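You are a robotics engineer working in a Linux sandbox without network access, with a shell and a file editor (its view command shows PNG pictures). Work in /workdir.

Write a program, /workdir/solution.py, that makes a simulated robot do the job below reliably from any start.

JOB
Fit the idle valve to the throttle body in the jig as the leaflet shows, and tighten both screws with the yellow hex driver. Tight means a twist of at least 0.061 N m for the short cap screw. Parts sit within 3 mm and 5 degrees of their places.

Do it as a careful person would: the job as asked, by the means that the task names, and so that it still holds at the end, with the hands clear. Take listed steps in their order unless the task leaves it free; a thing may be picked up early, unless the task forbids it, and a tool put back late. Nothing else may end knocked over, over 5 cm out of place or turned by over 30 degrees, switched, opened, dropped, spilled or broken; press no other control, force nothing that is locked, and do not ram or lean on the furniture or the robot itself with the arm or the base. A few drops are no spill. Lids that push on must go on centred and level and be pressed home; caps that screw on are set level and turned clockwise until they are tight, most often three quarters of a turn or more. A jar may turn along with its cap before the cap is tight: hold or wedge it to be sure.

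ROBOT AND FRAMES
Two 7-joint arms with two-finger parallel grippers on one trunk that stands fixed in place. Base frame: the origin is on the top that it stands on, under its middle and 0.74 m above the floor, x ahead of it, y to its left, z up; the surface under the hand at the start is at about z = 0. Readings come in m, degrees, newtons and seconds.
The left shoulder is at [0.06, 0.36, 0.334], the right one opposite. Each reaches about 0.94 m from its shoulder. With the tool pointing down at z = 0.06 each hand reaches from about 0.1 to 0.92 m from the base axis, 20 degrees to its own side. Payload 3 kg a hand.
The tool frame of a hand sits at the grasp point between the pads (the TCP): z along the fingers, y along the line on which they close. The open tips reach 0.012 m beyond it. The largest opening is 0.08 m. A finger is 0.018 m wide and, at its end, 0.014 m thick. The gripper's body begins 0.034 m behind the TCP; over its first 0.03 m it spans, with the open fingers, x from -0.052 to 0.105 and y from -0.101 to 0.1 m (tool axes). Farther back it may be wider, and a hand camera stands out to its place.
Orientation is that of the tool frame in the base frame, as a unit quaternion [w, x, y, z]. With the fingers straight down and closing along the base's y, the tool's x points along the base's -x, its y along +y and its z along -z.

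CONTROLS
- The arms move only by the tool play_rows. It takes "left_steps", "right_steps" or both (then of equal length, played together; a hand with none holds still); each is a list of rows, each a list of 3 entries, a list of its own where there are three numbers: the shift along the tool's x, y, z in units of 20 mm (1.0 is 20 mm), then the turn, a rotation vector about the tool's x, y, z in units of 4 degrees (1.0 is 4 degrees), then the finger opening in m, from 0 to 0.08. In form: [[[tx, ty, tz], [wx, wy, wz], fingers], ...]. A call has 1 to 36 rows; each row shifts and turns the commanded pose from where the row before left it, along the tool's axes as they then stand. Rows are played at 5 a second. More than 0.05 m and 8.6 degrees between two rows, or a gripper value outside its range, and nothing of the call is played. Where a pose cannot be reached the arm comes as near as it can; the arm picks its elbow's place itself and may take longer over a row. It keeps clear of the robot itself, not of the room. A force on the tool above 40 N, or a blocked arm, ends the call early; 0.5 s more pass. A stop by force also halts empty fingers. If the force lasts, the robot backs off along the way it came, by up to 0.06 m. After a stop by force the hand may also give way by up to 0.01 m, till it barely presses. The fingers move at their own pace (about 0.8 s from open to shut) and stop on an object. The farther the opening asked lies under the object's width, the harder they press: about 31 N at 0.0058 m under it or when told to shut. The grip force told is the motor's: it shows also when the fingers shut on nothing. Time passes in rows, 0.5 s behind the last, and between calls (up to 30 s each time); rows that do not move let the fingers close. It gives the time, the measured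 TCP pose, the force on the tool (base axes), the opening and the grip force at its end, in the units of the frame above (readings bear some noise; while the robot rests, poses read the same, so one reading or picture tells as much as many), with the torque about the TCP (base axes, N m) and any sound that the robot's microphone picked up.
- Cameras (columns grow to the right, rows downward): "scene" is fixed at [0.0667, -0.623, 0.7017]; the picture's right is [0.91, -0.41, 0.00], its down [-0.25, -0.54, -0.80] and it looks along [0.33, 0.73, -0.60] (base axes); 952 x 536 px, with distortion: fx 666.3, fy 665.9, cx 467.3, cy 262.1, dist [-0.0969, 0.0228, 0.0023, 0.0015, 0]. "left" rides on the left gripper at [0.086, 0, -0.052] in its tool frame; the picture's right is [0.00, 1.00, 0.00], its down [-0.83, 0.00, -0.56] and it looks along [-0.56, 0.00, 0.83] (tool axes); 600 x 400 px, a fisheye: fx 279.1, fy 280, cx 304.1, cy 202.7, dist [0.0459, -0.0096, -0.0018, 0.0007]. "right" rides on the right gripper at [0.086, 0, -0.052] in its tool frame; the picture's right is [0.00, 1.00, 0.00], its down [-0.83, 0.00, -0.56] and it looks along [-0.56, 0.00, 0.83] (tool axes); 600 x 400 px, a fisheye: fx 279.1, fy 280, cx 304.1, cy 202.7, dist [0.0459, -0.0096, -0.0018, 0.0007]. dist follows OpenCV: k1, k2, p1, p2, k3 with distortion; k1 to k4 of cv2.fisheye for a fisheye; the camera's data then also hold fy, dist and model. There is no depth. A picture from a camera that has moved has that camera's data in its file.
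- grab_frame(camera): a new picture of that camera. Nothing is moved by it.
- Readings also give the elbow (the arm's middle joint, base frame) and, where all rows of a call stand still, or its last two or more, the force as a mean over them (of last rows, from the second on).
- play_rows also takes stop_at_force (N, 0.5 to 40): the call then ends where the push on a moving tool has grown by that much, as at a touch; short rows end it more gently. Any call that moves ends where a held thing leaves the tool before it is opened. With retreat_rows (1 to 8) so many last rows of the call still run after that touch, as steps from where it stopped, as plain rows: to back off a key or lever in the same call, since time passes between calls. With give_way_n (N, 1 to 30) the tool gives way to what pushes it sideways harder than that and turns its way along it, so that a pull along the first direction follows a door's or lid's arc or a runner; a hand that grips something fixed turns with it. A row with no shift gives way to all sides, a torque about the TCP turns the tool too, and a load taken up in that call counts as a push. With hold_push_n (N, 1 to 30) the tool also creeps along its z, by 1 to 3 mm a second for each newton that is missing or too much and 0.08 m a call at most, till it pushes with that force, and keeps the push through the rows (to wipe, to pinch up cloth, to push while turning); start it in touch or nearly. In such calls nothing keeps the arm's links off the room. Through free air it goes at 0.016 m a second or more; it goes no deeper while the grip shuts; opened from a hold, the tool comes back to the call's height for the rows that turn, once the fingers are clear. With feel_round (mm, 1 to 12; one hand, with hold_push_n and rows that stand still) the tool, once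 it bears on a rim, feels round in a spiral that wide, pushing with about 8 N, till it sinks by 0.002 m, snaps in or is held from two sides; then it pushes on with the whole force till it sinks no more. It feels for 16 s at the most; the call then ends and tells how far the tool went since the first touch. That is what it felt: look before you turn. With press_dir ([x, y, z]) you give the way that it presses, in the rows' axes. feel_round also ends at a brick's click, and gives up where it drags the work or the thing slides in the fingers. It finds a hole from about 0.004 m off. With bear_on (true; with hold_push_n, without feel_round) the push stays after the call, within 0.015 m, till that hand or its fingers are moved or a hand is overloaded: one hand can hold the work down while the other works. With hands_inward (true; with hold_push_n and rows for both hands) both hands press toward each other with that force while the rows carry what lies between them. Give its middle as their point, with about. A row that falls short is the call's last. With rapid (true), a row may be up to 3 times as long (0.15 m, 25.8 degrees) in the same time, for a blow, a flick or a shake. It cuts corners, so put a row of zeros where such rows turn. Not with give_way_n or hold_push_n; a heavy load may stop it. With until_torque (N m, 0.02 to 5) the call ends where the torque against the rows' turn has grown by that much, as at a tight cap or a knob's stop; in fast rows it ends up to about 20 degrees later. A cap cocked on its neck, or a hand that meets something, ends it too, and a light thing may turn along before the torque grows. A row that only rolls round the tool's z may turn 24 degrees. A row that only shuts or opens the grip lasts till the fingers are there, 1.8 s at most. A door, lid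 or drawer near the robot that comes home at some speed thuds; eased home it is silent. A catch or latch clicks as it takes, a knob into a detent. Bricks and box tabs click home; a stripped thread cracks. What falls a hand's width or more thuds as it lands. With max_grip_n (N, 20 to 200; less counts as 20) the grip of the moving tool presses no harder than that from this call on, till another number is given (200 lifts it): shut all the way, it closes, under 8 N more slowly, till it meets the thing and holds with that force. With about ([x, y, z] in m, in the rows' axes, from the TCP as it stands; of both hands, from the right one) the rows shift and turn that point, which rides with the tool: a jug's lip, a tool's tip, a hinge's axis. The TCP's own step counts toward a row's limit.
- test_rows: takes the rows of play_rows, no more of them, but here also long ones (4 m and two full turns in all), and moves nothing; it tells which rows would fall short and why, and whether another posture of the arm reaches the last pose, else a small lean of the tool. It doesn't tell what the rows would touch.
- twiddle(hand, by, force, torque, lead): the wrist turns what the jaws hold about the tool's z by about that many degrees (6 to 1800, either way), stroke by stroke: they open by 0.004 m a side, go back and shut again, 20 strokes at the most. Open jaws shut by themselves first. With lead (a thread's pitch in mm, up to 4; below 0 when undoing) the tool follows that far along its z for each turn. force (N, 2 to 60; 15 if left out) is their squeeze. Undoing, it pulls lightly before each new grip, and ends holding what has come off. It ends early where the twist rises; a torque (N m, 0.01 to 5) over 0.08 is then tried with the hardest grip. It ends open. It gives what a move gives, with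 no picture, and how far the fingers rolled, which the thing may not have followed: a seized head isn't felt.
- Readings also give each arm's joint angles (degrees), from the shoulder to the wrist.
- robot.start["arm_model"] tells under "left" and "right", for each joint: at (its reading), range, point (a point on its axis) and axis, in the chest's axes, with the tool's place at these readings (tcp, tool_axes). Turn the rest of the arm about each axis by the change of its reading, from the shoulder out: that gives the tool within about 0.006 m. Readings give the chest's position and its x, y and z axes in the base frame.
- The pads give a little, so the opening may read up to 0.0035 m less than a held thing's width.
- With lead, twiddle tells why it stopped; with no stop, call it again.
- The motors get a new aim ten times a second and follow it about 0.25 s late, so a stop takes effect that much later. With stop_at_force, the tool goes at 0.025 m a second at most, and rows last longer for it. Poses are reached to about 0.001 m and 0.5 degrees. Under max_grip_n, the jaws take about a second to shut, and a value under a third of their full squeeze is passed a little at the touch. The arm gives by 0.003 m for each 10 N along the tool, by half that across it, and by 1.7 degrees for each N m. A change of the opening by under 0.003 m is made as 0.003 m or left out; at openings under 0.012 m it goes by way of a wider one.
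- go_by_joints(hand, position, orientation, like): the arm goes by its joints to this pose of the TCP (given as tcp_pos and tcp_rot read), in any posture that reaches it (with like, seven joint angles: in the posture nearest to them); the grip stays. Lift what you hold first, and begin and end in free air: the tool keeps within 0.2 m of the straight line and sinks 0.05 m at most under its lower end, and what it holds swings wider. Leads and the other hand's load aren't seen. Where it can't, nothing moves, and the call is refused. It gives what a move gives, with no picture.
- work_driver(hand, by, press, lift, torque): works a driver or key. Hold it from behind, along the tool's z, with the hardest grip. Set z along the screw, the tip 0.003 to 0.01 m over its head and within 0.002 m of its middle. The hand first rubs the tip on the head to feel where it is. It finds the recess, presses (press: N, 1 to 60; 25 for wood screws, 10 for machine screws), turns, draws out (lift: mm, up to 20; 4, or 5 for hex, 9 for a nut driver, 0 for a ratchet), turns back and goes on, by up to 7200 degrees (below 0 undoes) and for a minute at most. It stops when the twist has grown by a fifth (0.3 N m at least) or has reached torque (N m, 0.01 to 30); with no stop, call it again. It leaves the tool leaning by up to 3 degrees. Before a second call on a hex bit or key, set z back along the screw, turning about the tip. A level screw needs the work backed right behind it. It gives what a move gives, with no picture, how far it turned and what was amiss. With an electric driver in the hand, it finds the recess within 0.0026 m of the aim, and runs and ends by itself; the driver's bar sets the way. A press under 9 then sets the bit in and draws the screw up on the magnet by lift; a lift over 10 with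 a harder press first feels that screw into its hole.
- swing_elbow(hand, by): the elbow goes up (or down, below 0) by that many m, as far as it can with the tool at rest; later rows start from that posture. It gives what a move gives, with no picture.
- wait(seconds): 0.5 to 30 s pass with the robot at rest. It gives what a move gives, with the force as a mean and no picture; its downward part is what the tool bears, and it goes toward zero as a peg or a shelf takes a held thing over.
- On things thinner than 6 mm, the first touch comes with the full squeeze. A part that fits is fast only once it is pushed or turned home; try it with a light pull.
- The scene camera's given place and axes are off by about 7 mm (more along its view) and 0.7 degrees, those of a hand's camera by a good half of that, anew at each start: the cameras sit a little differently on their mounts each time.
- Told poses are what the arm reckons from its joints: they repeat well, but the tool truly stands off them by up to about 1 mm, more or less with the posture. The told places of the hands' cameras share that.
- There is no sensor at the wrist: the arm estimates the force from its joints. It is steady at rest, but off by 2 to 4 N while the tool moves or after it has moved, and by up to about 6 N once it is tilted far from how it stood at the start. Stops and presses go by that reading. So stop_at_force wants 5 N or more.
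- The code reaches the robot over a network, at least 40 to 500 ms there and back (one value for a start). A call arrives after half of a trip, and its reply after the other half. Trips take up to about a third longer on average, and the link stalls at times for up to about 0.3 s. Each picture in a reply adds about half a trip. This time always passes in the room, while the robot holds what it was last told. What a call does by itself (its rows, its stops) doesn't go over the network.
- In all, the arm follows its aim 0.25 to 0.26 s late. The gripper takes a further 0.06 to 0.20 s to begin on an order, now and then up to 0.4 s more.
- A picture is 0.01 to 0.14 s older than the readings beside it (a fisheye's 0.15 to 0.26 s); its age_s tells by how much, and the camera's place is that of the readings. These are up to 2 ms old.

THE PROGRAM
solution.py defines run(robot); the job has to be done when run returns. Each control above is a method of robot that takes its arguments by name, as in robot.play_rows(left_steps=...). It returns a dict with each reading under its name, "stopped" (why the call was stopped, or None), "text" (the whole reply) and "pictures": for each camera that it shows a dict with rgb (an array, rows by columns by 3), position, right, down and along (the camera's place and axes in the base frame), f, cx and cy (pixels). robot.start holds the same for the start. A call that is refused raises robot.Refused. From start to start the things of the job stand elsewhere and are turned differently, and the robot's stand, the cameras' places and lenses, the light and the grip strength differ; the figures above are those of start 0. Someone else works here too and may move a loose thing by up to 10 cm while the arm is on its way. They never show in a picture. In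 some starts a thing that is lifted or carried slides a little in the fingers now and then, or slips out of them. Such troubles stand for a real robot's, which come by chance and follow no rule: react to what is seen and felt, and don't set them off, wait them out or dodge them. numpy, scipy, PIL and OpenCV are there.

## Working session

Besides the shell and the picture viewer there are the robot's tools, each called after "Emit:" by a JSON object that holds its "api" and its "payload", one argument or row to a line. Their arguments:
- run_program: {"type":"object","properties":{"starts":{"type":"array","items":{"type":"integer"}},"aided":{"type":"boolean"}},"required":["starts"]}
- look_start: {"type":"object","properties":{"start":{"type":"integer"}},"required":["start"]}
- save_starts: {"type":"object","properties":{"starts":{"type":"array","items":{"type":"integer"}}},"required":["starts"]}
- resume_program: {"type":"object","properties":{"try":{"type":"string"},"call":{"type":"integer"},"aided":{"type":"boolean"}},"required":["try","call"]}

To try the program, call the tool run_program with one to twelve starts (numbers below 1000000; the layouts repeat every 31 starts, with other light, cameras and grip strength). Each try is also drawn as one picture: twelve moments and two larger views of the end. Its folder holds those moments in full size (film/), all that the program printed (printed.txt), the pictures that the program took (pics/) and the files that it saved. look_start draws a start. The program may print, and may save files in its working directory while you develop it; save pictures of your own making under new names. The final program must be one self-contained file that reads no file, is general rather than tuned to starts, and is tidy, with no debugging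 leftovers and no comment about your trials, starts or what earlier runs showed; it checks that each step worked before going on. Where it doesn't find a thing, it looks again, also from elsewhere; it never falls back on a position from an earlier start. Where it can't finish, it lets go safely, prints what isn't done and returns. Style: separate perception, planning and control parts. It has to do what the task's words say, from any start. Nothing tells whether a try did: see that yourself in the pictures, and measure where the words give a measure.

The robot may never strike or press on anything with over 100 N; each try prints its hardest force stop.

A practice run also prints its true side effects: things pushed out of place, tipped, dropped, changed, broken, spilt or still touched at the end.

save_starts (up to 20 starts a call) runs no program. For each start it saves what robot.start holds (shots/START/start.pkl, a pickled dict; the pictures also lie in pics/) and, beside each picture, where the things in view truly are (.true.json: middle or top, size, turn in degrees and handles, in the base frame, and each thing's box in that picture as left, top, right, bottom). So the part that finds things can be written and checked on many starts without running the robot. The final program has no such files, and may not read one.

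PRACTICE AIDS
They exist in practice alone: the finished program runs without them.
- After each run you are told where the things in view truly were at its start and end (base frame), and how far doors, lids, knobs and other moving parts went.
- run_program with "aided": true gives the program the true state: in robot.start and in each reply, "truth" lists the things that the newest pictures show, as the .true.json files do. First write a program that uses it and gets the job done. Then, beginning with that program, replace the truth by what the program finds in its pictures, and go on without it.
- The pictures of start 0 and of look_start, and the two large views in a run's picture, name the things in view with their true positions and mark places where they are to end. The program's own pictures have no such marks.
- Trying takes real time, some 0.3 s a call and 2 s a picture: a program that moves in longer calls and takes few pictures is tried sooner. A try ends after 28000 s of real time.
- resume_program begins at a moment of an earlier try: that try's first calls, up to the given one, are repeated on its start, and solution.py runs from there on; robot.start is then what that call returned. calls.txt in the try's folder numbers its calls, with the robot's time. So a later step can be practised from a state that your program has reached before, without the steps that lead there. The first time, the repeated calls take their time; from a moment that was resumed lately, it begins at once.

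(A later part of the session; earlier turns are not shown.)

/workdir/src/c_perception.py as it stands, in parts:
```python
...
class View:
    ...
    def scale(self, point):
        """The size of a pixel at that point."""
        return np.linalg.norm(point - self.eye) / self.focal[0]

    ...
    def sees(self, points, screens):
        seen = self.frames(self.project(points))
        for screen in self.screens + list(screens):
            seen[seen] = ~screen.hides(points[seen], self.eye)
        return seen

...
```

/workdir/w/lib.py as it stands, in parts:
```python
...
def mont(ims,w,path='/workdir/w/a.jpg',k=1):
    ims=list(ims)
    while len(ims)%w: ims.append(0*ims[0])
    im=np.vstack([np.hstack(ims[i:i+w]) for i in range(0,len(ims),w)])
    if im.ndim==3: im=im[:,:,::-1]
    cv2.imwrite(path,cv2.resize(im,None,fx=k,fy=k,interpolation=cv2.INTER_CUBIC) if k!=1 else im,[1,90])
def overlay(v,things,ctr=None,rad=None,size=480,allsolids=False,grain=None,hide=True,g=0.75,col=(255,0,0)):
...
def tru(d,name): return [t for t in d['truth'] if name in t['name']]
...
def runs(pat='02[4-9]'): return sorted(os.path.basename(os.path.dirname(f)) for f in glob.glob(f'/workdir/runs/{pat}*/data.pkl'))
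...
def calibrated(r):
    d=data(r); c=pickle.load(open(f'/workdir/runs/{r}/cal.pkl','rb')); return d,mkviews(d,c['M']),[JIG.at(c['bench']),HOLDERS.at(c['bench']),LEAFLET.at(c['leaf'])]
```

```bash
cd /workdir; cat src/d_planning.py; cat src/e_control.py
```

```text
# ======================================================================================
# Planning: postures, collision checks and routes
# ======================================================================================

ROOM = 0.03             # clearances beyond this count alike
TRAVEL_MARGIN = 0.015
LIMIT_MARGIN = np.radians(7)


class Chain:
    """The kinematics and the bulk of one arm. Postures are joint angles in radians."""

    EASY = np.radians([0, 10, 0, 120, 0, 65, -45])
    STRAIN = np.array([0.3, 0.6, 0.8, 0.2, 0.35, 0.4, 0.15])

    def __init__(self, model, chest):
        self.reference = np.radians(model["at"])
        self.low, self.high = np.radians(model["range"]).T + [[LIMIT_MARGIN], [-LIMIT_MARGIN]]
        self.points = apply(chest, np.array(model["point"]))
        self.axes = unit(np.array(model["axis"]) @ chest[:3, :3].T)
        self.tool = chest @ frame(np.array(model["tool_axes"]).T, model["tcp"])
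        self.generators = np.zeros((7, 4, 4))
        self.generators[:, :3, :3] = np.cross(np.eye(3), self.axes[:, None])
        self.generators[:, :3, 3] = np.cross(self.points, self.axes)
        self.limbs = self._limbs()
        shoulder = self.points[1]
        self.pedestal = Thing("pedestal", [limb(shoulder * [1, 1, 0], shoulder + 0.04 * Z, 0.11)])

    def _limbs(self):
        """Stretches of the arm: the joint that each rides on, its two ends and its radius."""
        shoulder, upper, elbow, wrist, flange = self.points[[1, 2, 3, 5, 6]]
        back = self.axes[4] * np.sign(self.axes[4] @ (elbow - wrist))
        knuckle = flange + self.axes[6] * (self.axes[6] @ (wrist - flange))
        return [(2, (shoulder + upper) / 2, upper, 0.07),
                (2, elbow - 0.05 * self.axes[3], elbow + 0.05 * self.axes[3], 0.07),
                (4, wrist + 0.384 * back, wrist + 0.2 * back, 0.065),
                (4, wrist + 0.2 * back, wrist + 0.08 * back, 0.08),
                (4, wrist - 0.07 * self.axes[5], wrist + 0.07 * self.axes[5], 0.06),
                (5, wrist, knuckle + 0.03 * unit(knuckle - flange), 0.06),
                (5, knuckle, (knuckle + flange) / 2, 0.052)]

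    def links(self, postures):
        """For each joint, how the link behind it has moved from the reference posture."""
        moved, links = np.eye(4), []
        for generator, change in zip(self.generators, (np.atleast_2d(postures) - self.reference).T):
            change = change[:, None, None]
            moved = moved @ (np.eye(4) + np.sin(change) * generator + (1 - np.cos(change)) * (generator @ generator))
            links.append(moved)
        return links

    def tools(self, postures):
        return self.links(postures)[-1] @ self.tool

    def spheres(self, postures):
        """Centres (postures by spheres by 3) and radii of spheres that cover the arm."""
        links, shares = self.links(postures), np.linspace(0, 1, 4)[:, None]
        centres = [apply(links[joint], start + shares * (end - start)) for joint, start, end, _ in self.limbs]
        return np.concatenate(centres, 1), np.repeat([radius for *_, radius in self.limbs], len(shares))

    def body(self, posture):
        links = self.links(posture)
        return Thing("arm", [limb(*apply(links[joint][0], np.array([start, end])), radius)
                             for joint, start, end, radius in self.limbs])

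    def solve(self, goals, seeds, rounds=40):
        """Postures near the seeds that reach the goals, and which of them do."""
        postures = seeds.copy()
        for step in range(rounds):
            links = self.links(postures)
            tools = links[-1] @ self.tool
            spin = np.cross(tools[:, :3, :3], goals[:, :3, :3], axis=1).sum(2) / 2
            size = np.linalg.norm(spin, axis=1, keepdims=True) + 1e-12
            cosine = ((tools[:, :3, :3] * goals[:, :3, :3]).sum((1, 2))[:, None] - 1) / 2
            error = np.hstack([goals[:, :3, 3] - tools[:, :3, 3], 0.3 * spin / size * np.arctan2(size, cosine)])
            axes = np.stack([link[:, :3, :3] @ axis for link, axis in zip(links, self.axes)], 1)
            points = np.concatenate([apply(link, point[None]) for link, point in zip(links, self.points)], 1)
            jacobian = np.concatenate([np.cross(axes, tools[:, None, :3, 3] - points), 0.3 * axes], 2)
            ease = np.clip(np.minimum(postures - self.low, self.high - postures) / 0.3, 0.05, 1)[:, :, None]
            pull = (0.15 if step < rounds - 10 else 0) * (seeds - postures)[:, :, None]
            forward = jacobian.transpose(0, 2, 1)
            effort = np.linalg.solve(forward @ (ease * jacobian) + 3e-4 * np.eye(6), error[:, :, None] - forward @ pull)
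            change = (pull + ease * jacobian @ effort)[:, :, 0]
            change /= np.maximum(1, np.abs(change).max(1, keepdims=True) / 0.35)
            postures = np.clip(postures + change, self.low, self.high)
        return postures, (np.linalg.norm(error, axis=1) < MM) & (postures[:, 3] > np.radians(35))

    def seeds(self, goal):
        """Postures to start from, with the elbow and the hand turned in different ways."""
        outward = apply(goal, -0.2 * Z) - self.points[0]
        seeds = []
        for swing, roll in itertools.product((-55, 0, 55), (-105, 0, 105)):
            seed = self.EASY + np.radians([0, 0, swing, 0, 0, 0, roll])
            seed[0] = self.axes[0, 2] * np.arctan2(outward[1], outward[0]) - 0.8 * seed[2]
            seeds.append(seed)
        return seeds

    def strain(self, postures):
        spare = np.minimum(postures - self.low, self.high - postures)
        return ((postures - self.EASY) ** 2 @ self.STRAIN) + np.exp(-spare / 0.12).sum(-1)


@dataclass
class Hand:
    """What the planner has to know of an arm: its posture, its opening and what it holds."""
    side: str
    posture: np.ndarray
    opening: float
    load: Thing = None      # placed in the tool's frame


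@dataclass
class Choice:
    """The option that was chosen: an arm's poses, and its posture at the first of them."""
    side: str
    index: int
    poses: list
    posture: np.ndarray
    cost: float


def looking(eye, target, roll, rise=10):
    """The tool's pose at which its camera, at eye, sees target so many degrees above the picture's middle."""
    return aligned(target - eye, eye, Y) @ turn(Z, roll) @ turn(X, -rise) @ inverse(CAMERA)


def eyes_round(target, distance, slant, bearing=None):
    """Places for a camera round a target, and how ill each fits the wish. Slant counts from the vertical."""
    eyes, costs = [], []
    for scale, tilt, way in itertools.product((1, 1.2, 1.5, 2), (-24, -12, 0, 12), range(0, 360, 20)):
        eyes.append(target + scale * distance * apply(turn(heading(way + 90), slant + tilt), Z))
        astray = 0 if bearing is None else angle(heading(way), heading(bearing))
        costs.append(5 * np.log(scale) + (tilt / 20) ** 2 + (astray / 35) ** 2)
    return np.array(eyes), np.array(costs)


class Planner:
    def __init__(self, start):
        chest = frame(np.array(start["chest axes"]).T, start["chest position"])
        self.chains = {side: Chain(start["arm_model"][side], chest) for side in SIDES}
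        self.random = np.random.default_rng(0)

    def bulk(self, hand):
        """An arm as things in the room."""
        chain = self.chains[hand.side]
        tool = chain.tools(hand.posture)[0]
        things = [chain.body(hand.posture), PALM.at(tool), fingers(round(hand.opening, 3)).at(tool)]
        return things + ([hand.load.at(tool @ hand.load.pose)] if hand.load else [])

    @staticmethod
    def _gap(points, radii, things):
        """For each row of points, the least room between the spheres round them and the things."""
        flat, radii = points.reshape(-1, 3), np.broadcast_to(radii, points.shape[:2])
        gaps = np.min([thing.distance(flat, ROOM + radii.max()) for thing in things], 0)
        return np.minimum((gaps.reshape(radii.shape) - radii).min(1), ROOM)

    def hand_room(self, poses, opening, things, load=None, fine=True):
        """The clearance of a hand at each pose. The palm counts as 3 mm larger than it is."""
        parts = [(fingers(round(opening, 3)).shell((4 if fine else 12) * MM), 0),
                 (PALM.shell((11 if fine else 22) * MM), 3 * MM)]
        if load:
            parts.append((load.shell(8 * MM), 0))
        points = np.vstack([points for points, _ in parts])
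        radii = np.concatenate([np.full(len(points), radius) for points, radius in parts])
        poses = np.asarray(poses)
        return np.concatenate([self._gap(apply(poses[k:k + 100], points), radii, things)
                               for k in range(0, len(poses), 100)])

    def arm_room(self, side, postures, things):
        chain = self.chains[side]
        centres, radii = chain.spheres(postures)
        return np.minimum(self._gap(centres, radii, [thing for thing in things if thing is not chain.pedestal]),
                          self._gap(centres[:, 12:], radii[12:], [chain.pedestal]))

    def postures(self, hand, stages, things, allowed=None):
        """For each list of poses, the best posture at the first one from which the arm gets to all.

        Gives the postures and their costs, which are infinite where there is none.
        """
        chain, stages = self.chains[hand.side], np.asarray(stages)
        seeds = np.array([chain.seeds(poses[0]) + [hand.posture] for poses in stages])
        goals = np.repeat(stages, seeds.shape[1], axis=0)
        first, good = chain.solve(goals[:, 0], seeds.reshape(-1, 7))
        if allowed:
            good &= allowed(first)
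        costs = 0.3 * np.abs(first - hand.posture).max(1)
        postures = first.copy()
        for stage in range(stages.shape[1]):
            alive = np.flatnonzero(good)
            if not len(alive):
                break
            if stage:
                postures[alive], good[alive] = chain.solve(goals[alive, stage], postures[alive], rounds=14)
            room = self.arm_room(hand.side, postures[alive], things)
            good[alive] &= room > 0
            costs[alive] += (chain.strain(postures[alive]) + 1 - room / ROOM) / stages.shape[1]
        costs = np.where(good, costs, np.inf).reshape(len(stages), -1)
        return first.reshape(seeds.shape)[np.arange(len(stages)), costs.argmin(1)], costs.min(1)

    def choose(self, hand, stages, costs, things, allowed=None):
        """Of several lists of poses with their costs, the best that the arm can follow, or None."""
        order = [k for k in np.argsort(costs) if np.isfinite(costs[k])][:480]
        best = None
        for first in range(0, len(order), 40):
            batch = order[first:first + 40]
            if best and best.cost < costs[batch[0]] + 1:
                break
            postures, strains = self.postures(hand, [stages[k] for k in batch], things, allowed)
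            totals = costs[batch] + strains
            k = totals.argmin()
            if totals[k] < (best.cost if best else np.inf):
                best = Choice(hand.side, batch[k], list(stages[batch[k]]), postures[k], totals[k])
        return best

    def viewpoint(self, hand, points, eyes, costs, things, screens):
        """Where to hold the hand so that its camera, at one of the eyes, sees points past the screens."""
        hidden = [np.any([screen.hides(points, eye) for screen in screens], 0).mean() for eye in eyes]
        costs = costs + 12 * np.array(hidden)
        keep = np.argsort(costs)[:60]
        rolls = range(0, 360, 30)
        poses = np.array([looking(eyes[k], points.mean(0), roll) for k in keep for roll in rolls])
        room = self.hand_room(poses, hand.opening, things, hand.load, fine=False)
        costs = np.where(room > TRAVEL_MARGIN, np.repeat(costs[keep], len(rolls)) + 1 - room / ROOM, np.inf)
        return self.choose(hand, poses[:, None], costs + 0.6 * (1 + poses[:, 2, 2]), things)

    def route(self, hand, goal, things):
        """Postures that lead to the goal with straight, free joint moves between them, or None."""
        chain, start = self.chains[hand.side], hand.posture

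        def room(postures):
            return np.minimum(self.hand_room(chain.tools(postures), hand.opening, things, hand.load, fine=False),
                              self.arm_room(hand.side, postures, things) + TRAVEL_MARGIN / 2)

        ends = np.array([start, goal])
        room_at_ends = room(ends) - 2 * MM

        def free(one, other):
            path = np.linspace(one, other, 2 + int(np.abs(other - one).max() / np.radians(1.5)))
            wanted = (room_at_ends + 0.03 * np.abs(path[:, None] - ends).max(2)).min(1).clip(None, TRAVEL_MARGIN)
            return all((room(path[part]) >= wanted[part]).all() for part in (slice(None, None, 6), slice(None)))

        if free(start, goal):
            return [goal]
        trees = [[[start]], [[goal]]]
        for attempt in range(400):
            grown, other = trees[attempt % 2], trees[1 - attempt % 2]
            sample = start + self.random.random() * (goal - start) + self.random.normal(0, 0.25 + attempt / 400, 7)
            branch = min(grown, key=lambda path: np.linalg.norm(path[-1] - sample))
            step = sample - branch[-1]
            node = np.clip(branch[-1] + step * min(1, 0.8 / np.abs(step).max()), chain.low, chain.high)
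            if not free(branch[-1], node):
                continue
            grown.append(branch + [node])
            twig = min(other, key=lambda path: np.linalg.norm(path[-1] - node))
            if free(node, twig[-1]):
                path = grown[-1] + twig[::-1]
                return self._shortened(path[::-1] if attempt % 2 else path, free)[1:]
        return None

    @staticmethod
    def _shortened(path, free):
        kept, place = [path[0]], 0
        while place < len(path) - 1:
            place = next(k for k in range(len(path) - 1, place, -1) if k == place + 1 or free(path[place], path[k]))
            kept.append(path[place])
        return kept

    def hops(self, side, start, route):
        """A route cut into joint moves in which the tool keeps close to a straight line."""
        chain, hops = self.chains[side], []
        for one, other in zip([start] + route, route):
            for count in range(1, 9):
                path = np.linspace(one, other, 2 * count + 1)
                places = chain.tools(path)[:, :3, 3]
                if np.linalg.norm(places[1::2] - (places[:-1:2] + places[2::2]) / 2, axis=1).max() < 0.04:
                    break
            hops += list(path[2::2])
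        return hops


# ======================================================================================
# Control
# ======================================================================================

class Setback(Exception):
    """A step did not go as planned. It may be tried again."""


class Slipped(Setback):
    """The held thing has left the fingers."""


class Link:
    """The line to the robot. It keeps the newest readings."""

    def __init__(self, robot):
        self.robot, self.readings = robot, robot.start

    def call(self, control, **arguments):
        try:
            self.readings = getattr(self.robot, control)(**arguments)
        except self.robot.Refused as refusal:
            raise Setback(f"{control} was refused: {refusal}") from refusal
        return self.readings["stopped"] or ""

    def picture(self, camera):
        return self.robot.grab_frame(camera=camera)["pictures"][camera]


class Arm:
    """Moves one arm. Small steps vanish in the readings' noise, so it keeps the commanded pose itself."""

    ROWS_PER_CALL = 36

    def __init__(self, link, side):
        self.link, self.side = link, side
        self.aim = self.pose
        self.opening = min(self.gap, WIDE_OPEN)
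        self.load = None

    def _reading(self, name):
        return np.array(self.link.readings[f"{self.side}_{name}"])

    @property
    def pose(self):
        return frame(Rotation.from_quat(np.roll(self._reading("tcp_rot"), -1)).as_matrix(), self._reading("tcp_pos"))

    @property
    def gap(self):
        return float(self._reading("finger_gap"))

    @property
    def twisting(self):
        """The torque that resists a clockwise turn about the tool's z."""
        return -self._reading("wrist_torque") @ self.pose[:3, 2]

    @property
    def hand(self):
        return Hand(self.side, np.radians(self._reading("joint angles")), self.gap, self.load)

    def _judge(self, stopped):
        """Raise for the stops that were not asked for."""
        if "left the tool" in stopped:
            self.aim, self.load = self.pose, None
            raise Slipped("it slipped out of the fingers")
        if stopped and "asked" not in stopped:
            self.aim = self.pose
            raise Setback(stopped)

    def hop(self, pose, posture):
        """Go to a pose by a straight joint move."""
        stopped = self.link.call("go_by_joints", hand=self.side, position=pose[:3, 3].tolist(),
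                                 orientation=np.roll(Rotation.from_matrix(pose[:3, :3]).as_quat(), 1).tolist(),
                                 like=np.degrees(posture).tolist())
        self.aim = pose
        self._judge(stopped)

    def _row(self, goal):
        """The row that takes the aim to goal, rounded as the robot rounds it."""
        change = difference(self.aim, goal)
        move, spin = np.round(change[:3], 4), np.round(np.degrees(change[3:]), 2)
        self.aim = self.aim @ twist(np.r_[move, np.radians(spin)])
        return [(move / 0.02).tolist(), (spin / 4).tolist(), self.opening]

    def _rows(self, goal, pace):
        start = self.aim
        change = difference(start, goal)
        count = int(max(np.linalg.norm(change[:3]) / pace, np.degrees(np.linalg.norm(change[3:])) / 6)) + 1
        return [self._row(start @ twist(change * k / count)) for k in range(1, count + 1)]

    def _pause(self, rows):
        return [[[0, 0, 0], [0, 0, 0], self.opening]] * rows

    def _play(self, rows, **options):
        for first in range(0, len(rows), self.ROWS_PER_CALL):
            steps = {f"{self.side}_steps": rows[first:first + self.ROWS_PER_CALL]}
            stopped = self.link.call("play_rows", **steps, **options)
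            self._judge(stopped)
            if stopped:
                return True
        return False

    def _check_arrival(self):
        if apart(self.pose, self.aim) > 6 * MM:
            self.aim = self.pose
            raise Setback(f"the {self.side} hand fell short of its aim")

    def move(self, *poses, pace=0.015):
        """Go through the poses in straight lines, by so many metres a row, and come to rest."""
        self._play([row for pose in poses for row in self._rows(pose, pace) + self._pause(1)])
        self._check_arrival()

    def feel(self, goal, force=6, pace=MM):
        """Go slowly toward goal till something is met. Gives the distance that was left."""
        start = self.aim
        way = unit(goal[:3, 3] - start[:3, 3])
        if self._play(self._rows(goal, pace) + self._pause(1), stop_at_force=force):
            self.aim = shift(way * (way @ (self.pose[:3, 3] - start[:3, 3]))) @ start
        return way @ (goal[:3, 3] - self.pose[:3, 3])

    def grip(self, opening):
        self.opening = float(opening)
        self._play(self._pause(1))

    def roll(self, degrees, pace=24, **options):
        """Turn about the tool's z, clockwise as seen from behind. Tells whether a torque ended it."""
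        start, count = self.aim, int(abs(degrees) / (pace - 0.1)) + 1
        rows = [self._row(start @ turn(Z, degrees * k / count)) for k in range(1, count + 1)]
        stopped = self._play(rows, **options)
        if stopped:
            self.aim = self.pose
        elif options:
            self.aim = self.aim @ shift(difference(self.aim, self.pose)[2] * Z)
        return stopped
```

```bash
cd /workdir; cat w/lib.py; cat w/dev1.py; cat w/tf3.py; cat w/e11.py
```

```text
import pickle,glob,os,sys,time,json
_parts=[f for f in ('a_geometry','b_models','c_perception','d_planning','e_control','f_job') if os.path.exists(f'/workdir/src/{f}.py')]
for _f in _parts: exec(compile(open(f'/workdir/src/{_f}.py').read(),f'/workdir/src/{_f}.py','exec'))
np.set_printoptions(precision=3,suppress=True,linewidth=200)
def data(run): return pickle.load(open(glob.glob(f'/workdir/runs/{run}/data.pkl')[0],'rb'))
def bright(im,g=0.8): return np.clip(255*(im/215.)**g,0,255).astype(np.uint8)
def mont(ims,w,path='/workdir/w/a.jpg',k=1):
    ims=list(ims)
    while len(ims)%w: ims.append(0*ims[0])
    im=np.vstack([np.hstack(ims[i:i+w]) for i in range(0,len(ims),w)])
    if im.ndim==3: im=im[:,:,::-1]
    cv2.imwrite(path,cv2.resize(im,None,fx=k,fy=k,interpolation=cv2.INTER_CUBIC) if k!=1 else im,[1,90])
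def overlay(v,things,ctr=None,rad=None,size=480,allsolids=False,grain=None,hide=True,g=0.75,col=(255,0,0)):
    img=v.image
    if ctr is None:
        k=1.5; u=np.array([300,200.]); r=np.array([300,200.]); sz=(900,600)
    else:
        u=v.project(ctr); r=np.ones(2)*rad/np.linalg.norm(v.eye-ctr)*279; k=size/2/r[0]; sz=(size,size)
    M=np.array([[-1/k,0,u[0]+r[0]],[0,-1/k,u[1]+r[1]]]); im=cv2.warpAffine(img,M,sz,flags=cv2.INTER_CUBIC|cv2.WARP_INVERSE_MAP)
    im=np.ascontiguousarray(bright(im.clip(0),g))
    for t in things:
        t2=Thing('x',[copy.copy(s) for s in t.solids],grain or t.grain).at(t.pose)
        if allsolids:
            for s in t2.solids: s.colour='any'
        P,_=t2.outline(v.eye); P=apply(t.pose,P)
        for o in things:
            if o is not t and hide: P=P[~o.hides(P,v.eye)]
        for q in ((u+r-v.project(P))*k):
            if np.abs(q).max()<5000: cv2.circle(im,(int(round(q[0])),int(round(q[1]))),1,col,-1)
    return im
def tru(d,name): return [t for t in d['truth'] if name in t['name']]
def true_leaflet(d):
    t=tru(d,'leaflet')[0]; return LEAFLET.at(shift(np.array(t['centre'])*[1,1,0])@turn(Z,t['yaw']+90)@shift([-0.0965,0,0]))
def runs(pat='02[4-9]'): return sorted(os.path.basename(os.path.dirname(f)) for f in glob.glob(f'/workdir/runs/{pat}*/data.pkl'))
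def mkviews(d,mounts=None):
    P=Planner(d['start']); out=[]
    for p in d['pics']:
        o='left' if p['side']=='right' else 'right'
        scr=[fingers(round(p['gap'],3)).at(p['tool']),MAST]+[c.pedestal for c in P.chains.values()]+P.bulk(Hand(o,p['other'],0.08))
        v=View(p,p['side'],mounts[p['side']] if mounts else np.eye(4),scr); v.tag=p['tag']; out.append(v)
    return out
def p6(T): return np.r_[T[:3,3]*1000,np.degrees(Rotation.from_matrix(T[:3,:3]).as_rotvec())].round(2)
def calibrated(r):
    d=data(r); c=pickle.load(open(f'/workdir/runs/{r}/cal.pkl','rb')); return d,mkviews(d,c['M']),[JIG.at(c['bench']),HOLDERS.at(c['bench']),LEAFLET.at(c['leaf'])]

import json, time
def truth_things(T):
    out=[]
    for t in T:
        c=np.array(t['centre']); s=np.array(t['size'])
        if 'leaflet' in t['name']:
            out.append(LEAFLET.at(shift(c*[1,1,0])@turn(Z,t['yaw']+90)@shift([-0.0965,0,0])))
        elif 'driver' in t['name']: out.append(DRIVER.at(shift(c-0.076*Z)))
        else:
            r=max(s[:2])/2 if t['tilt']<20 else max(s)/2
            out.append(Thing(t['name'],[rod(r*1000,(0,1000*(2*c[2] if 'plate' not in t['name'] and c[2]<0.031 and ('slide' not in t['name'] or c[2]<0.015) and ('screw' not in t['name'] or c[2]<0.01) else c[2]+0.012)))]).at(shift(c*[1,1,0])))
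    return out
def run(robot):
    link=Link(robot); arms={s:Arm(link,s) for s in SIDES}; P=Planner(robot.start); log=[]; T={}
    fixed=[TABLE,MAST]+[c.pedestal for c in P.chains.values()]
    other={'left':'right','right':'left'}
    def note(tr):
        for t in tr or []: T[(t['name'],tuple(np.round(t['centre'],2)) if 'screw' in t['name'] else 0)]=t
    note(robot.start.get('truth'))
    def around(side,things): return fixed+things+P.bulk(arms[other[side]].hand)
    def travel(side,c,things):
        arm=arms[side]; t0=time.time(); r=P.route(arm.hand,c.posture,around(side,things))
        if r is None: print('no route'); return False
        hops=P.hops(side,arm.hand.posture,r); t1=time.time(); ta=link.readings['t']
        for k,q in enumerate(hops):
            arm.hop(c.poses[0] if k==len(hops)-1 else P.chains[side].tools(q)[0],q)
            d=np.degrees(arm.hand.posture-q)
            if np.abs(d).max()>3: print('   posture off',d.round(),np.degrees(q).round())
        print(side,'legs',len(r),'hops',len(hops),'plan %.1f'%(t1-t0),'dt %.1f'%(link.readings['t']-ta),'err',(difference(arm.aim,arm.pose)*[1000,1000,1000,57,57,57]).round(1),np.degrees(arm.hand.posture).round(),'cost %.1f'%c.cost)
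        return True
    def snap(side,tag):
        r=robot.grab_frame(camera=side); note(r.get('truth')); p=dict(r['pictures'][side]); p.update(tag=tag,side=side,tool=arms[side].pose,gap=arms[side].gap,q=arms[side].hand.posture,other=arms[other[side]].hand.posture); log.append(p)
    def park(side,things):
        way=1 if side=='left' else -1
        poses=np.array([aligned(-Z,(0.3,0.52*way,0.38),heading(a)) for a in (180,150,210)])
        c=P.choose(arms[side].hand,poses[:,None],np.zeros(3),around(side,things)); 
        return travel(side,c,things) if c else print('no park')
    def look(side,pts,eyes,costs,things,screens,tag):
        t0=time.time(); c=P.viewpoint(arms[side].hand,pts,eyes,costs,around(side,things),screens); print(tag,'view %.1f'%(time.time()-t0),end=' ')
        if c is None: print('no view'); return
        if travel(side,c,things): snap(side,tag); return apply(c.poses[0],CAMERA[:3,3])
    low=[LOW_AIR]
    if not park('right',low): park('left',low); park('right',low)
    for side,ys in (('left',(0.0,0.25)),('right',(-0.2,-0.42))):
        for y in ys:
            eye=np.array([0.27,y,0.41]); poses=np.array([looking(eye,np.array([0.3,y,0]),r) for r in (0,180)])
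            room=P.hand_room(poses,0.08,around(side,low)); c=P.choose(arms[side].hand,poses[:,None],np.where(room>0.005,0,np.inf),around(side,low))
            print('survey',room,c and c.index,end=' ')
            if c and travel(side,c,low): snap(side,'survey')
        park(side,low)
    d=[t for t in T.values() if 'driver' in t['name']][0]; B=shift([d['centre'][0]-0.04,d['centre'][1]+0.26,0])
    parts=truth_things(list(T.values())); things=[JIG.at(B),HOLDERS.at(B)]+parts
    top=apply(B,np.array([[x,y,0.1065] for x in (-.012,.012) for y in (-.028,0,.028)]))
    for side in SIDES:
        way=1 if side=='left' else -1
        for dist,sl,be in ((0.14,25,180),(0.14,40,90*way),(0.22,45,-120*way),(0.14,30,0)):
            look(side,top,*eyes_round(top.mean(0),dist,sl,be),things,things,'jig')
        for t,th in zip(list(T.values()),parts):
            c=np.array(t['centre'])
            if 'leaflet' in t['name'] or (c[1]>-0.05)!=(side=='left'): continue
            pts=c+np.array([[x,y,0] for x in (-1,1) for y in (-1,1)])*0.008; scr=[x for x in things if x is not th]
            dist=0.2 if 'driver' in t['name'] else 0.14
            e=look(side,pts,*eyes_round(c,dist,35),things,scr,t['name'])
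            if e is not None: look(side,pts,*eyes_round(c,dist,35,np.degrees(np.arctan2(*(e-c)[1::-1]))+100*way),things,scr,t['name'])
        park(side,things)
    import pickle; pickle.dump(dict(pics=log,truth=list(T.values()),bench=B,start={k:v for k,v in robot.start.items() if k!='pictures'}),open('data.pkl','wb'))
    print('t',link.readings['t'])
from lib import *
from tf2 import true_things
for r in runs(*sys.argv[1:]):
    d,V,F=calibrated(r); known=[DRIVER.at(F[0].pose@shift([.04,-.26,.004])@turn(Z,90))]+true_things(d); m=SCREW
    for t in tru(d,'screw'):
        T=np.array(t['centre']); vs=[v for v in V if 'screw' in v.tag and np.linalg.norm(v.project(T)-[304,153])<25]
        line=r[4:]
        for C in ([vs[:1],vs] if vs else []):
            S,c=suspects(m,C,F[:2],F+known,T[:2],(0.06,0.06)); rk=[k for k in range(len(S)) if np.linalg.norm(S[k]-T)<.012][:1]
            res=[(examine(m,s,C,F[:2],F+known),k) for k,s in enumerate(S[:8])]; res.sort(key=lambda x:-x[0][0]); line+=f' || n{len(S)} {rk}'
            for (sc,th),k in res[:2]:
                e=min(np.linalg.norm(th.middle-u['centre']) for u in tru(d,'screw'))*1000; line+=' [%.2f %s]'%(sc,'e%.1f t%d'%(e,angle(th.pose[:3,2],Z)) if e<8 else str(((th.middle-F[0].pose[:3,3])*1000).round().astype(int)))
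        print(line,flush=True)
def st(Rr):
    t=Rr.r.grab_frame(camera='right')['truth']; return [(x['centre'],x['tilt'],x['yaw']) for x in t if ('screw' in x['name'] and x['centre'][2]>.05) or 'driver' in x['name']]
def yaw(R): return np.degrees(np.arctan2(R[1,1],R[0,1]))-90
def turn(A,deg,**k):
    n=int(np.ceil(abs(deg)/24)); w=round(deg/n,2); A.cmd=(A.cmd[0],A.cmd[1]@Rz(w*n)); return A.play([[[0,0,0],[0,0,w/4],0]]*n,**k)
def run(robot):
    L,Rr=setup(robot); Rr.open=0
    p=np.array([0.3606,-0.1514,0.2485]); rng=np.random.default_rng(0)
    Rr.go(p,Rz(42)@DOWN); y0=163
    Rr.go(p,Rz(y0)@DOWN); Rr.show('start'); top=0.2442
    pat=[(0,0)]*2+[(np.cos(a),np.sin(a)) for a in np.radians([0,180,60,240,120,300])]
    for i in range(14):
        for k in range(24):
            d=np.array(pat[k%8])*0.0009; R=Rz(y0+[0,-8,8][k//8])@DOWN
            Rr.play(Rr.rows([([p[0]+d[0],p[1]+d[1],top+0.003],R)])+STILL(0,1)+Rr.rows([([p[0]+d[0],p[1]+d[1],top-0.0022],R)],step=0.002)+STILL(0,3))
            print('  probe',k,((Rr.p-[p[0],p[1],top])*1000).round(1),round(yaw(Rr.R),1),Rr.get('mean force'))
            if Rr.p[2]<top-0.0012: break
            Rr.go(Rr.cmd[0]+Z*0.0052)
        p[:2]+=d*0.7; y0+=[0,-8,8][k//8]
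        T0=Rr.get('wrist_torque')[2]
        r=turn(Rr,244,hold_push_n=5,until_torque=0.3); short(r)
        print(i,r['t'],Rr.p,round((Rr.p[2]-top)*1000,1),round(yaw(Rr.R)),Rr.get('contact_force'),T0,Rr.get('wrist_torque')[2],Rr.get('joint angles')[6],st(Rr))
        if r['stopped']: break
        top=Rr.p[2]+0.003; Rr.cmd=(np.array([Rr.cmd[0][0],Rr.cmd[0][1],Rr.p[2]-0.0012]),Rr.cmd[1])
        Rr.go([Rr.cmd[0][0],Rr.cmd[0][1],top+0.003],Rr.cmd[1]@Rz(-3)); turn(Rr,-241)
    for i in range(2):
        r=Rr.call('wait',seconds=2); 
        print(i,Rr.p,round(yaw(Rr.R),1),Rr.get('contact_force'),Rr.get('wrist_torque')[2],Rr.get('finger_gap'),st(Rr))
```

View /workdir/start0/pics/000_scene.png

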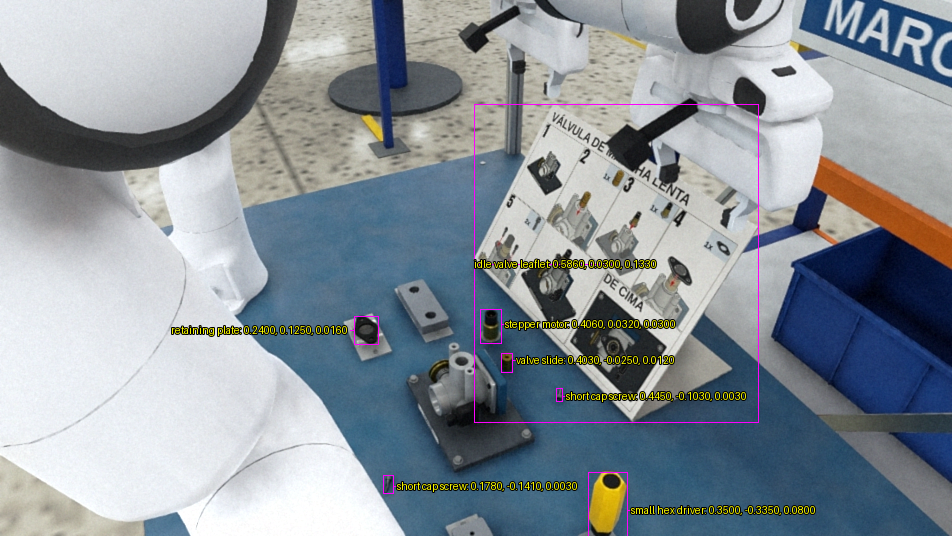

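```bash
cd /workdir; cat w/e7.py; cat w/tf2.py; ls runs | tail -30; ls runs/025_start24 runs/024_start24 2>/dev/null
```

```text
def run(robot):
    L,Rr=setup(robot)
    J=np.array([0.36,-0.175,0.0])
    al=30; R=Rz(-20)@Ry(al)@DOWN; head=np.array([0.2365,-0.0697,0.0042]); h=np.array([-0.0043,0,0.0105])
    p=head-R@h
    L.go([0.3,-0.07,0.2],DOWN,0.02); L.go(p+Z*0.08,R); L.go(p+Z*0.01,R); L.go(p,R,step=0.003); L.show('at'); L.snap('a_open')
    L.grip(0); L.show('grip'); L.snap('a_held'); L.go(p+Z*0.03,R,step=0.01); L.show('lift'); L.snap('a_lift'); L.go(p+Z*0.18,R)
    Rp=Rz(-90)@Ry(al-84)@DOWN
    def at(z): return J+[0,0.024,z+0.0185]-Rp@h
    L.go(at(0.17),Rp); L.go(at(0.113),Rp); L.show('over'); L.snap('a_over'); tr(L,'screw')
    r=L.go(at(0.1015),Rp,step=0.002,stop_at_force=5); L.show('down'); L.snap('a_down'); tr(L,'screw')
    L.grip(0.016); tr(L,'screw'); L.go(L.cmd[0]-Rp[:,2]*0.03,Rp,step=0.01); L.snap('a_back'); L.go(J+[0,0.1,0.22],Rz(-90)@DOWN); L.go(J+[0,0.024,0.18],Rz(-90)@DOWN); L.snap('a_done'); tr(L,'screw'); tr(L,'plate')
from lib import *
def true_things(d):
    out=[]
    for nm,m in (('plate',PLATE),('motor',MOTOR),('slide',SLIDE)):
        t=tru(d,nm)[0]; c=np.array(t['centre'])
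        if t['tilt']<5: out.append(m.at(shift(c-m.bounds[1][2]/2*Z)@turn(Z,t['yaw'])))
        else: out.append(Thing('x',[rod(m.bounds[1][2]*550,(0,20))]).at(shift(c*[1,1,0])))
    return out
if __name__=='__main__':
  for r in runs(*sys.argv[1:]):
    d,V,F=calibrated(r); C=[v for v in V if v.tag in('survey','jig')]; known=[DRIVER.at(F[0].pose@shift([.04,-.26,.004])@turn(Z,90))]+true_things(d); line=r[4:]
    for m in (SCREW,):
        t0=time.time(); S,c=suspects(m,C,F[:2],F+known,(0.33,-0.1),(0.29,0.52)); T=[np.array(t['centre']) for t in tru(d,m.name)]
        rk=[[(k,round(c[k],2)) for k in range(len(S)) if np.linalg.norm(S[k]-t)<.012][:1] for t in T]
        res=[(examine(m,s,C,F[:2],F+known),k) for k,s in enumerate(S[:14])]; res.sort(key=lambda x:-x[0][0])
        line+=f' n{len(S)} {time.time()-t0:.0f}s '+' '.join('#%d:%.2f'%x[0] if x else 'none' for x in rk)+' |'
        for (sc,th),k in res[:len(T)+2]:
            e=min(np.linalg.norm(th.middle-t) for t in T)*1000; line+=' [%.2f #%d %s]'%(sc,k,'e%.1f t%d'%(e,angle(th.pose[:3,2],Z)) if e<12 else str(((th.middle-F[0].pose[:3,3])*1000).round().astype(int)))
    print(line,flush=True)
009_start45
009_start52
010_start47
011_start47
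012_start47
013_start47
014_start47
015_start47
016_start47
017_start47
018_start47
019_start47
020_start47
021_start47
022_start47
023_start47
024_start24
024_start5
025_start0
025_start1
025_start11
025_start19
025_start2
025_start21
025_start25
025_start26
025_start28
025_start3
025_start30
025_start8
runs/024_start24:
cal.pkl
calls.txt
data.pkl
film
film.png
pics
printed.txt
solution.py
```

```bash
cd /workdir/w; cat > v1.py <<'EOF'
from lib import *
ims=[]
for r in ('024_start24','025_start19','025_start26'):
    d,V,F=calibrated(r)
    for t in tru(d,'screw'):
        T=np.array(t['centre'])
        if T[2]<0.01: continue
        vs=sorted([v for v in V if v.sees(T[None]+0.003*Z,F)[0]],key=lambda v:v.scale(T))[:5]
        print(r,[ (v.tag,round(v.scale(T)*1000,2)) for v in vs])
        ims+=[overlay(v,[],T,0.035,320,g=0.6) for v in vs]+[np.zeros((320,320,3),np.uint8)]*(5-len(vs))
mont(ims,5)
EOF
python3 v1.py
```

```text
024_start24 [('short cap screw', np.float64(0.5)), ('short cap screw', np.float64(0.5)), ('jig', np.float64(0.73)), ('retaining plate', np.float64(0.77)), ('jig', np.float64(0.79))]
025_start19 [('valve slide', np.float64(0.48)), ('short cap screw', np.float64(0.49)), ('short cap screw', np.float64(0.49)), ('valve slide', np.float64(0.65)), ('retaining plate', np.float64(0.66))]
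025_start26 [('short cap screw', np.float64(0.44)), ('short cap screw', np.float64(0.49)), ('short cap screw', np.float64(0.53)), ('short cap screw', np.float64(0.53)), ('valve slide', np.float64(0.66))]
```

View /workdir/w/a.jpg

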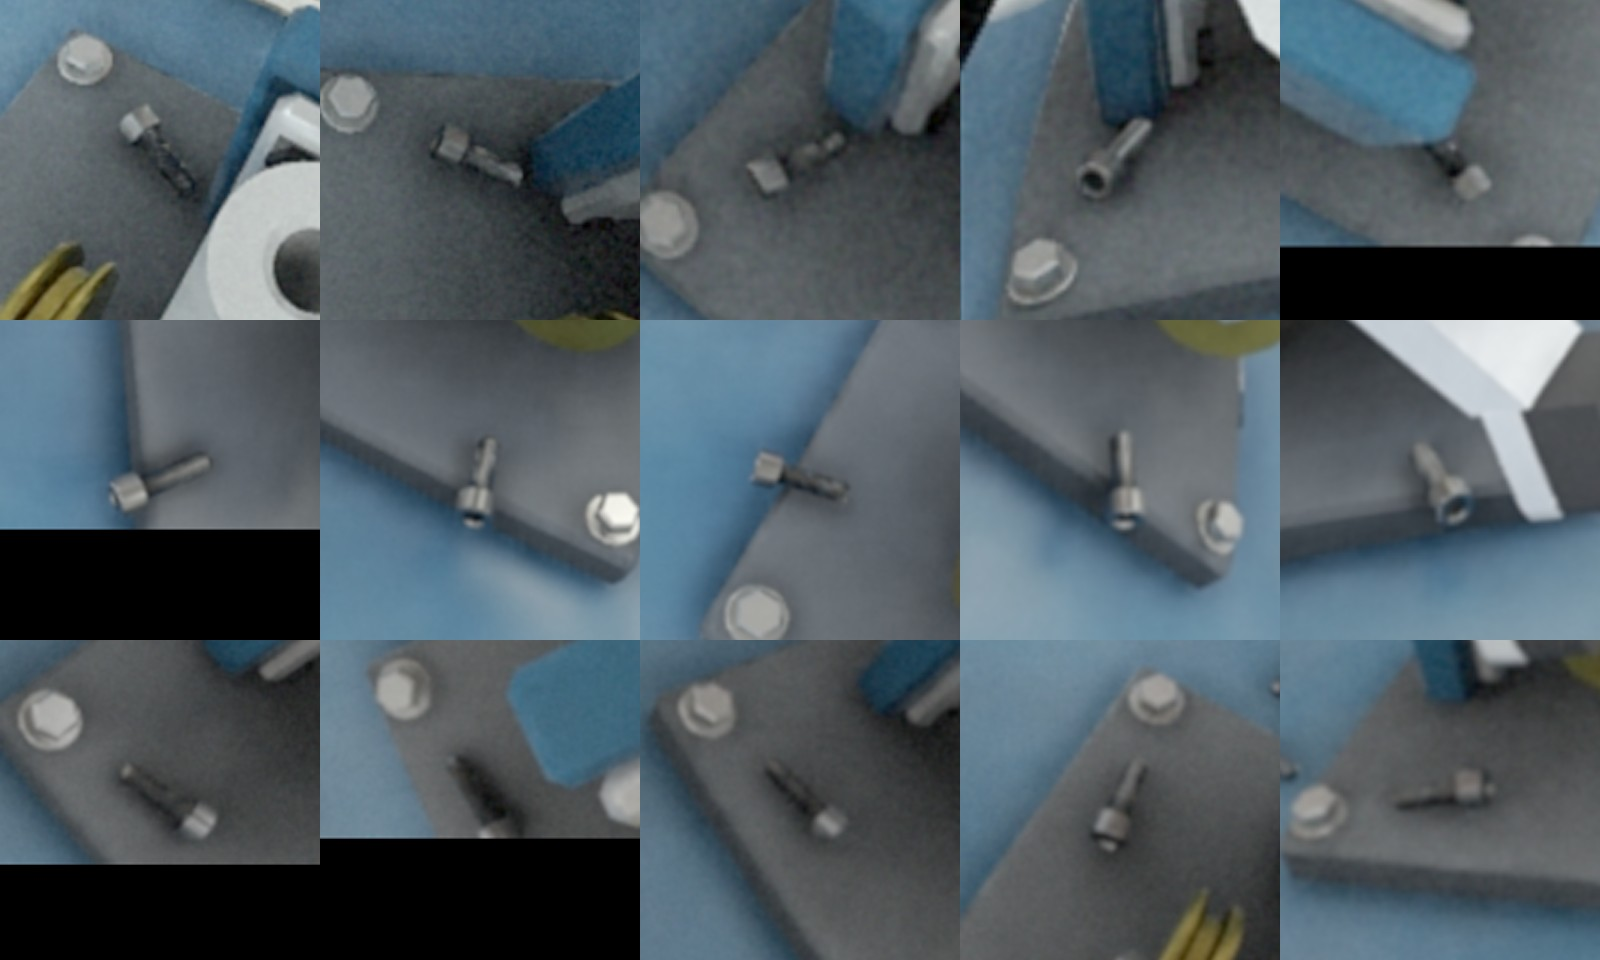

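```bash
cd /workdir/w; cat > v2.py <<'EOF'
from lib import *
ims=[]
for r in runs():
    d,V,F=calibrated(r)
    t=tru(d,'slide')[0]; T=np.array(t['centre'])
    vs=[v for v in V if 'slide' in v.tag][:2]
    ims+=[overlay(v,[],T,0.022,260,g=0.8) for v in vs]+[np.zeros((260,260,3),np.uint8)]*(2-len(vs))
mont(ims,6)
EOF
python3 v2.py
```

```text
(no output)
```

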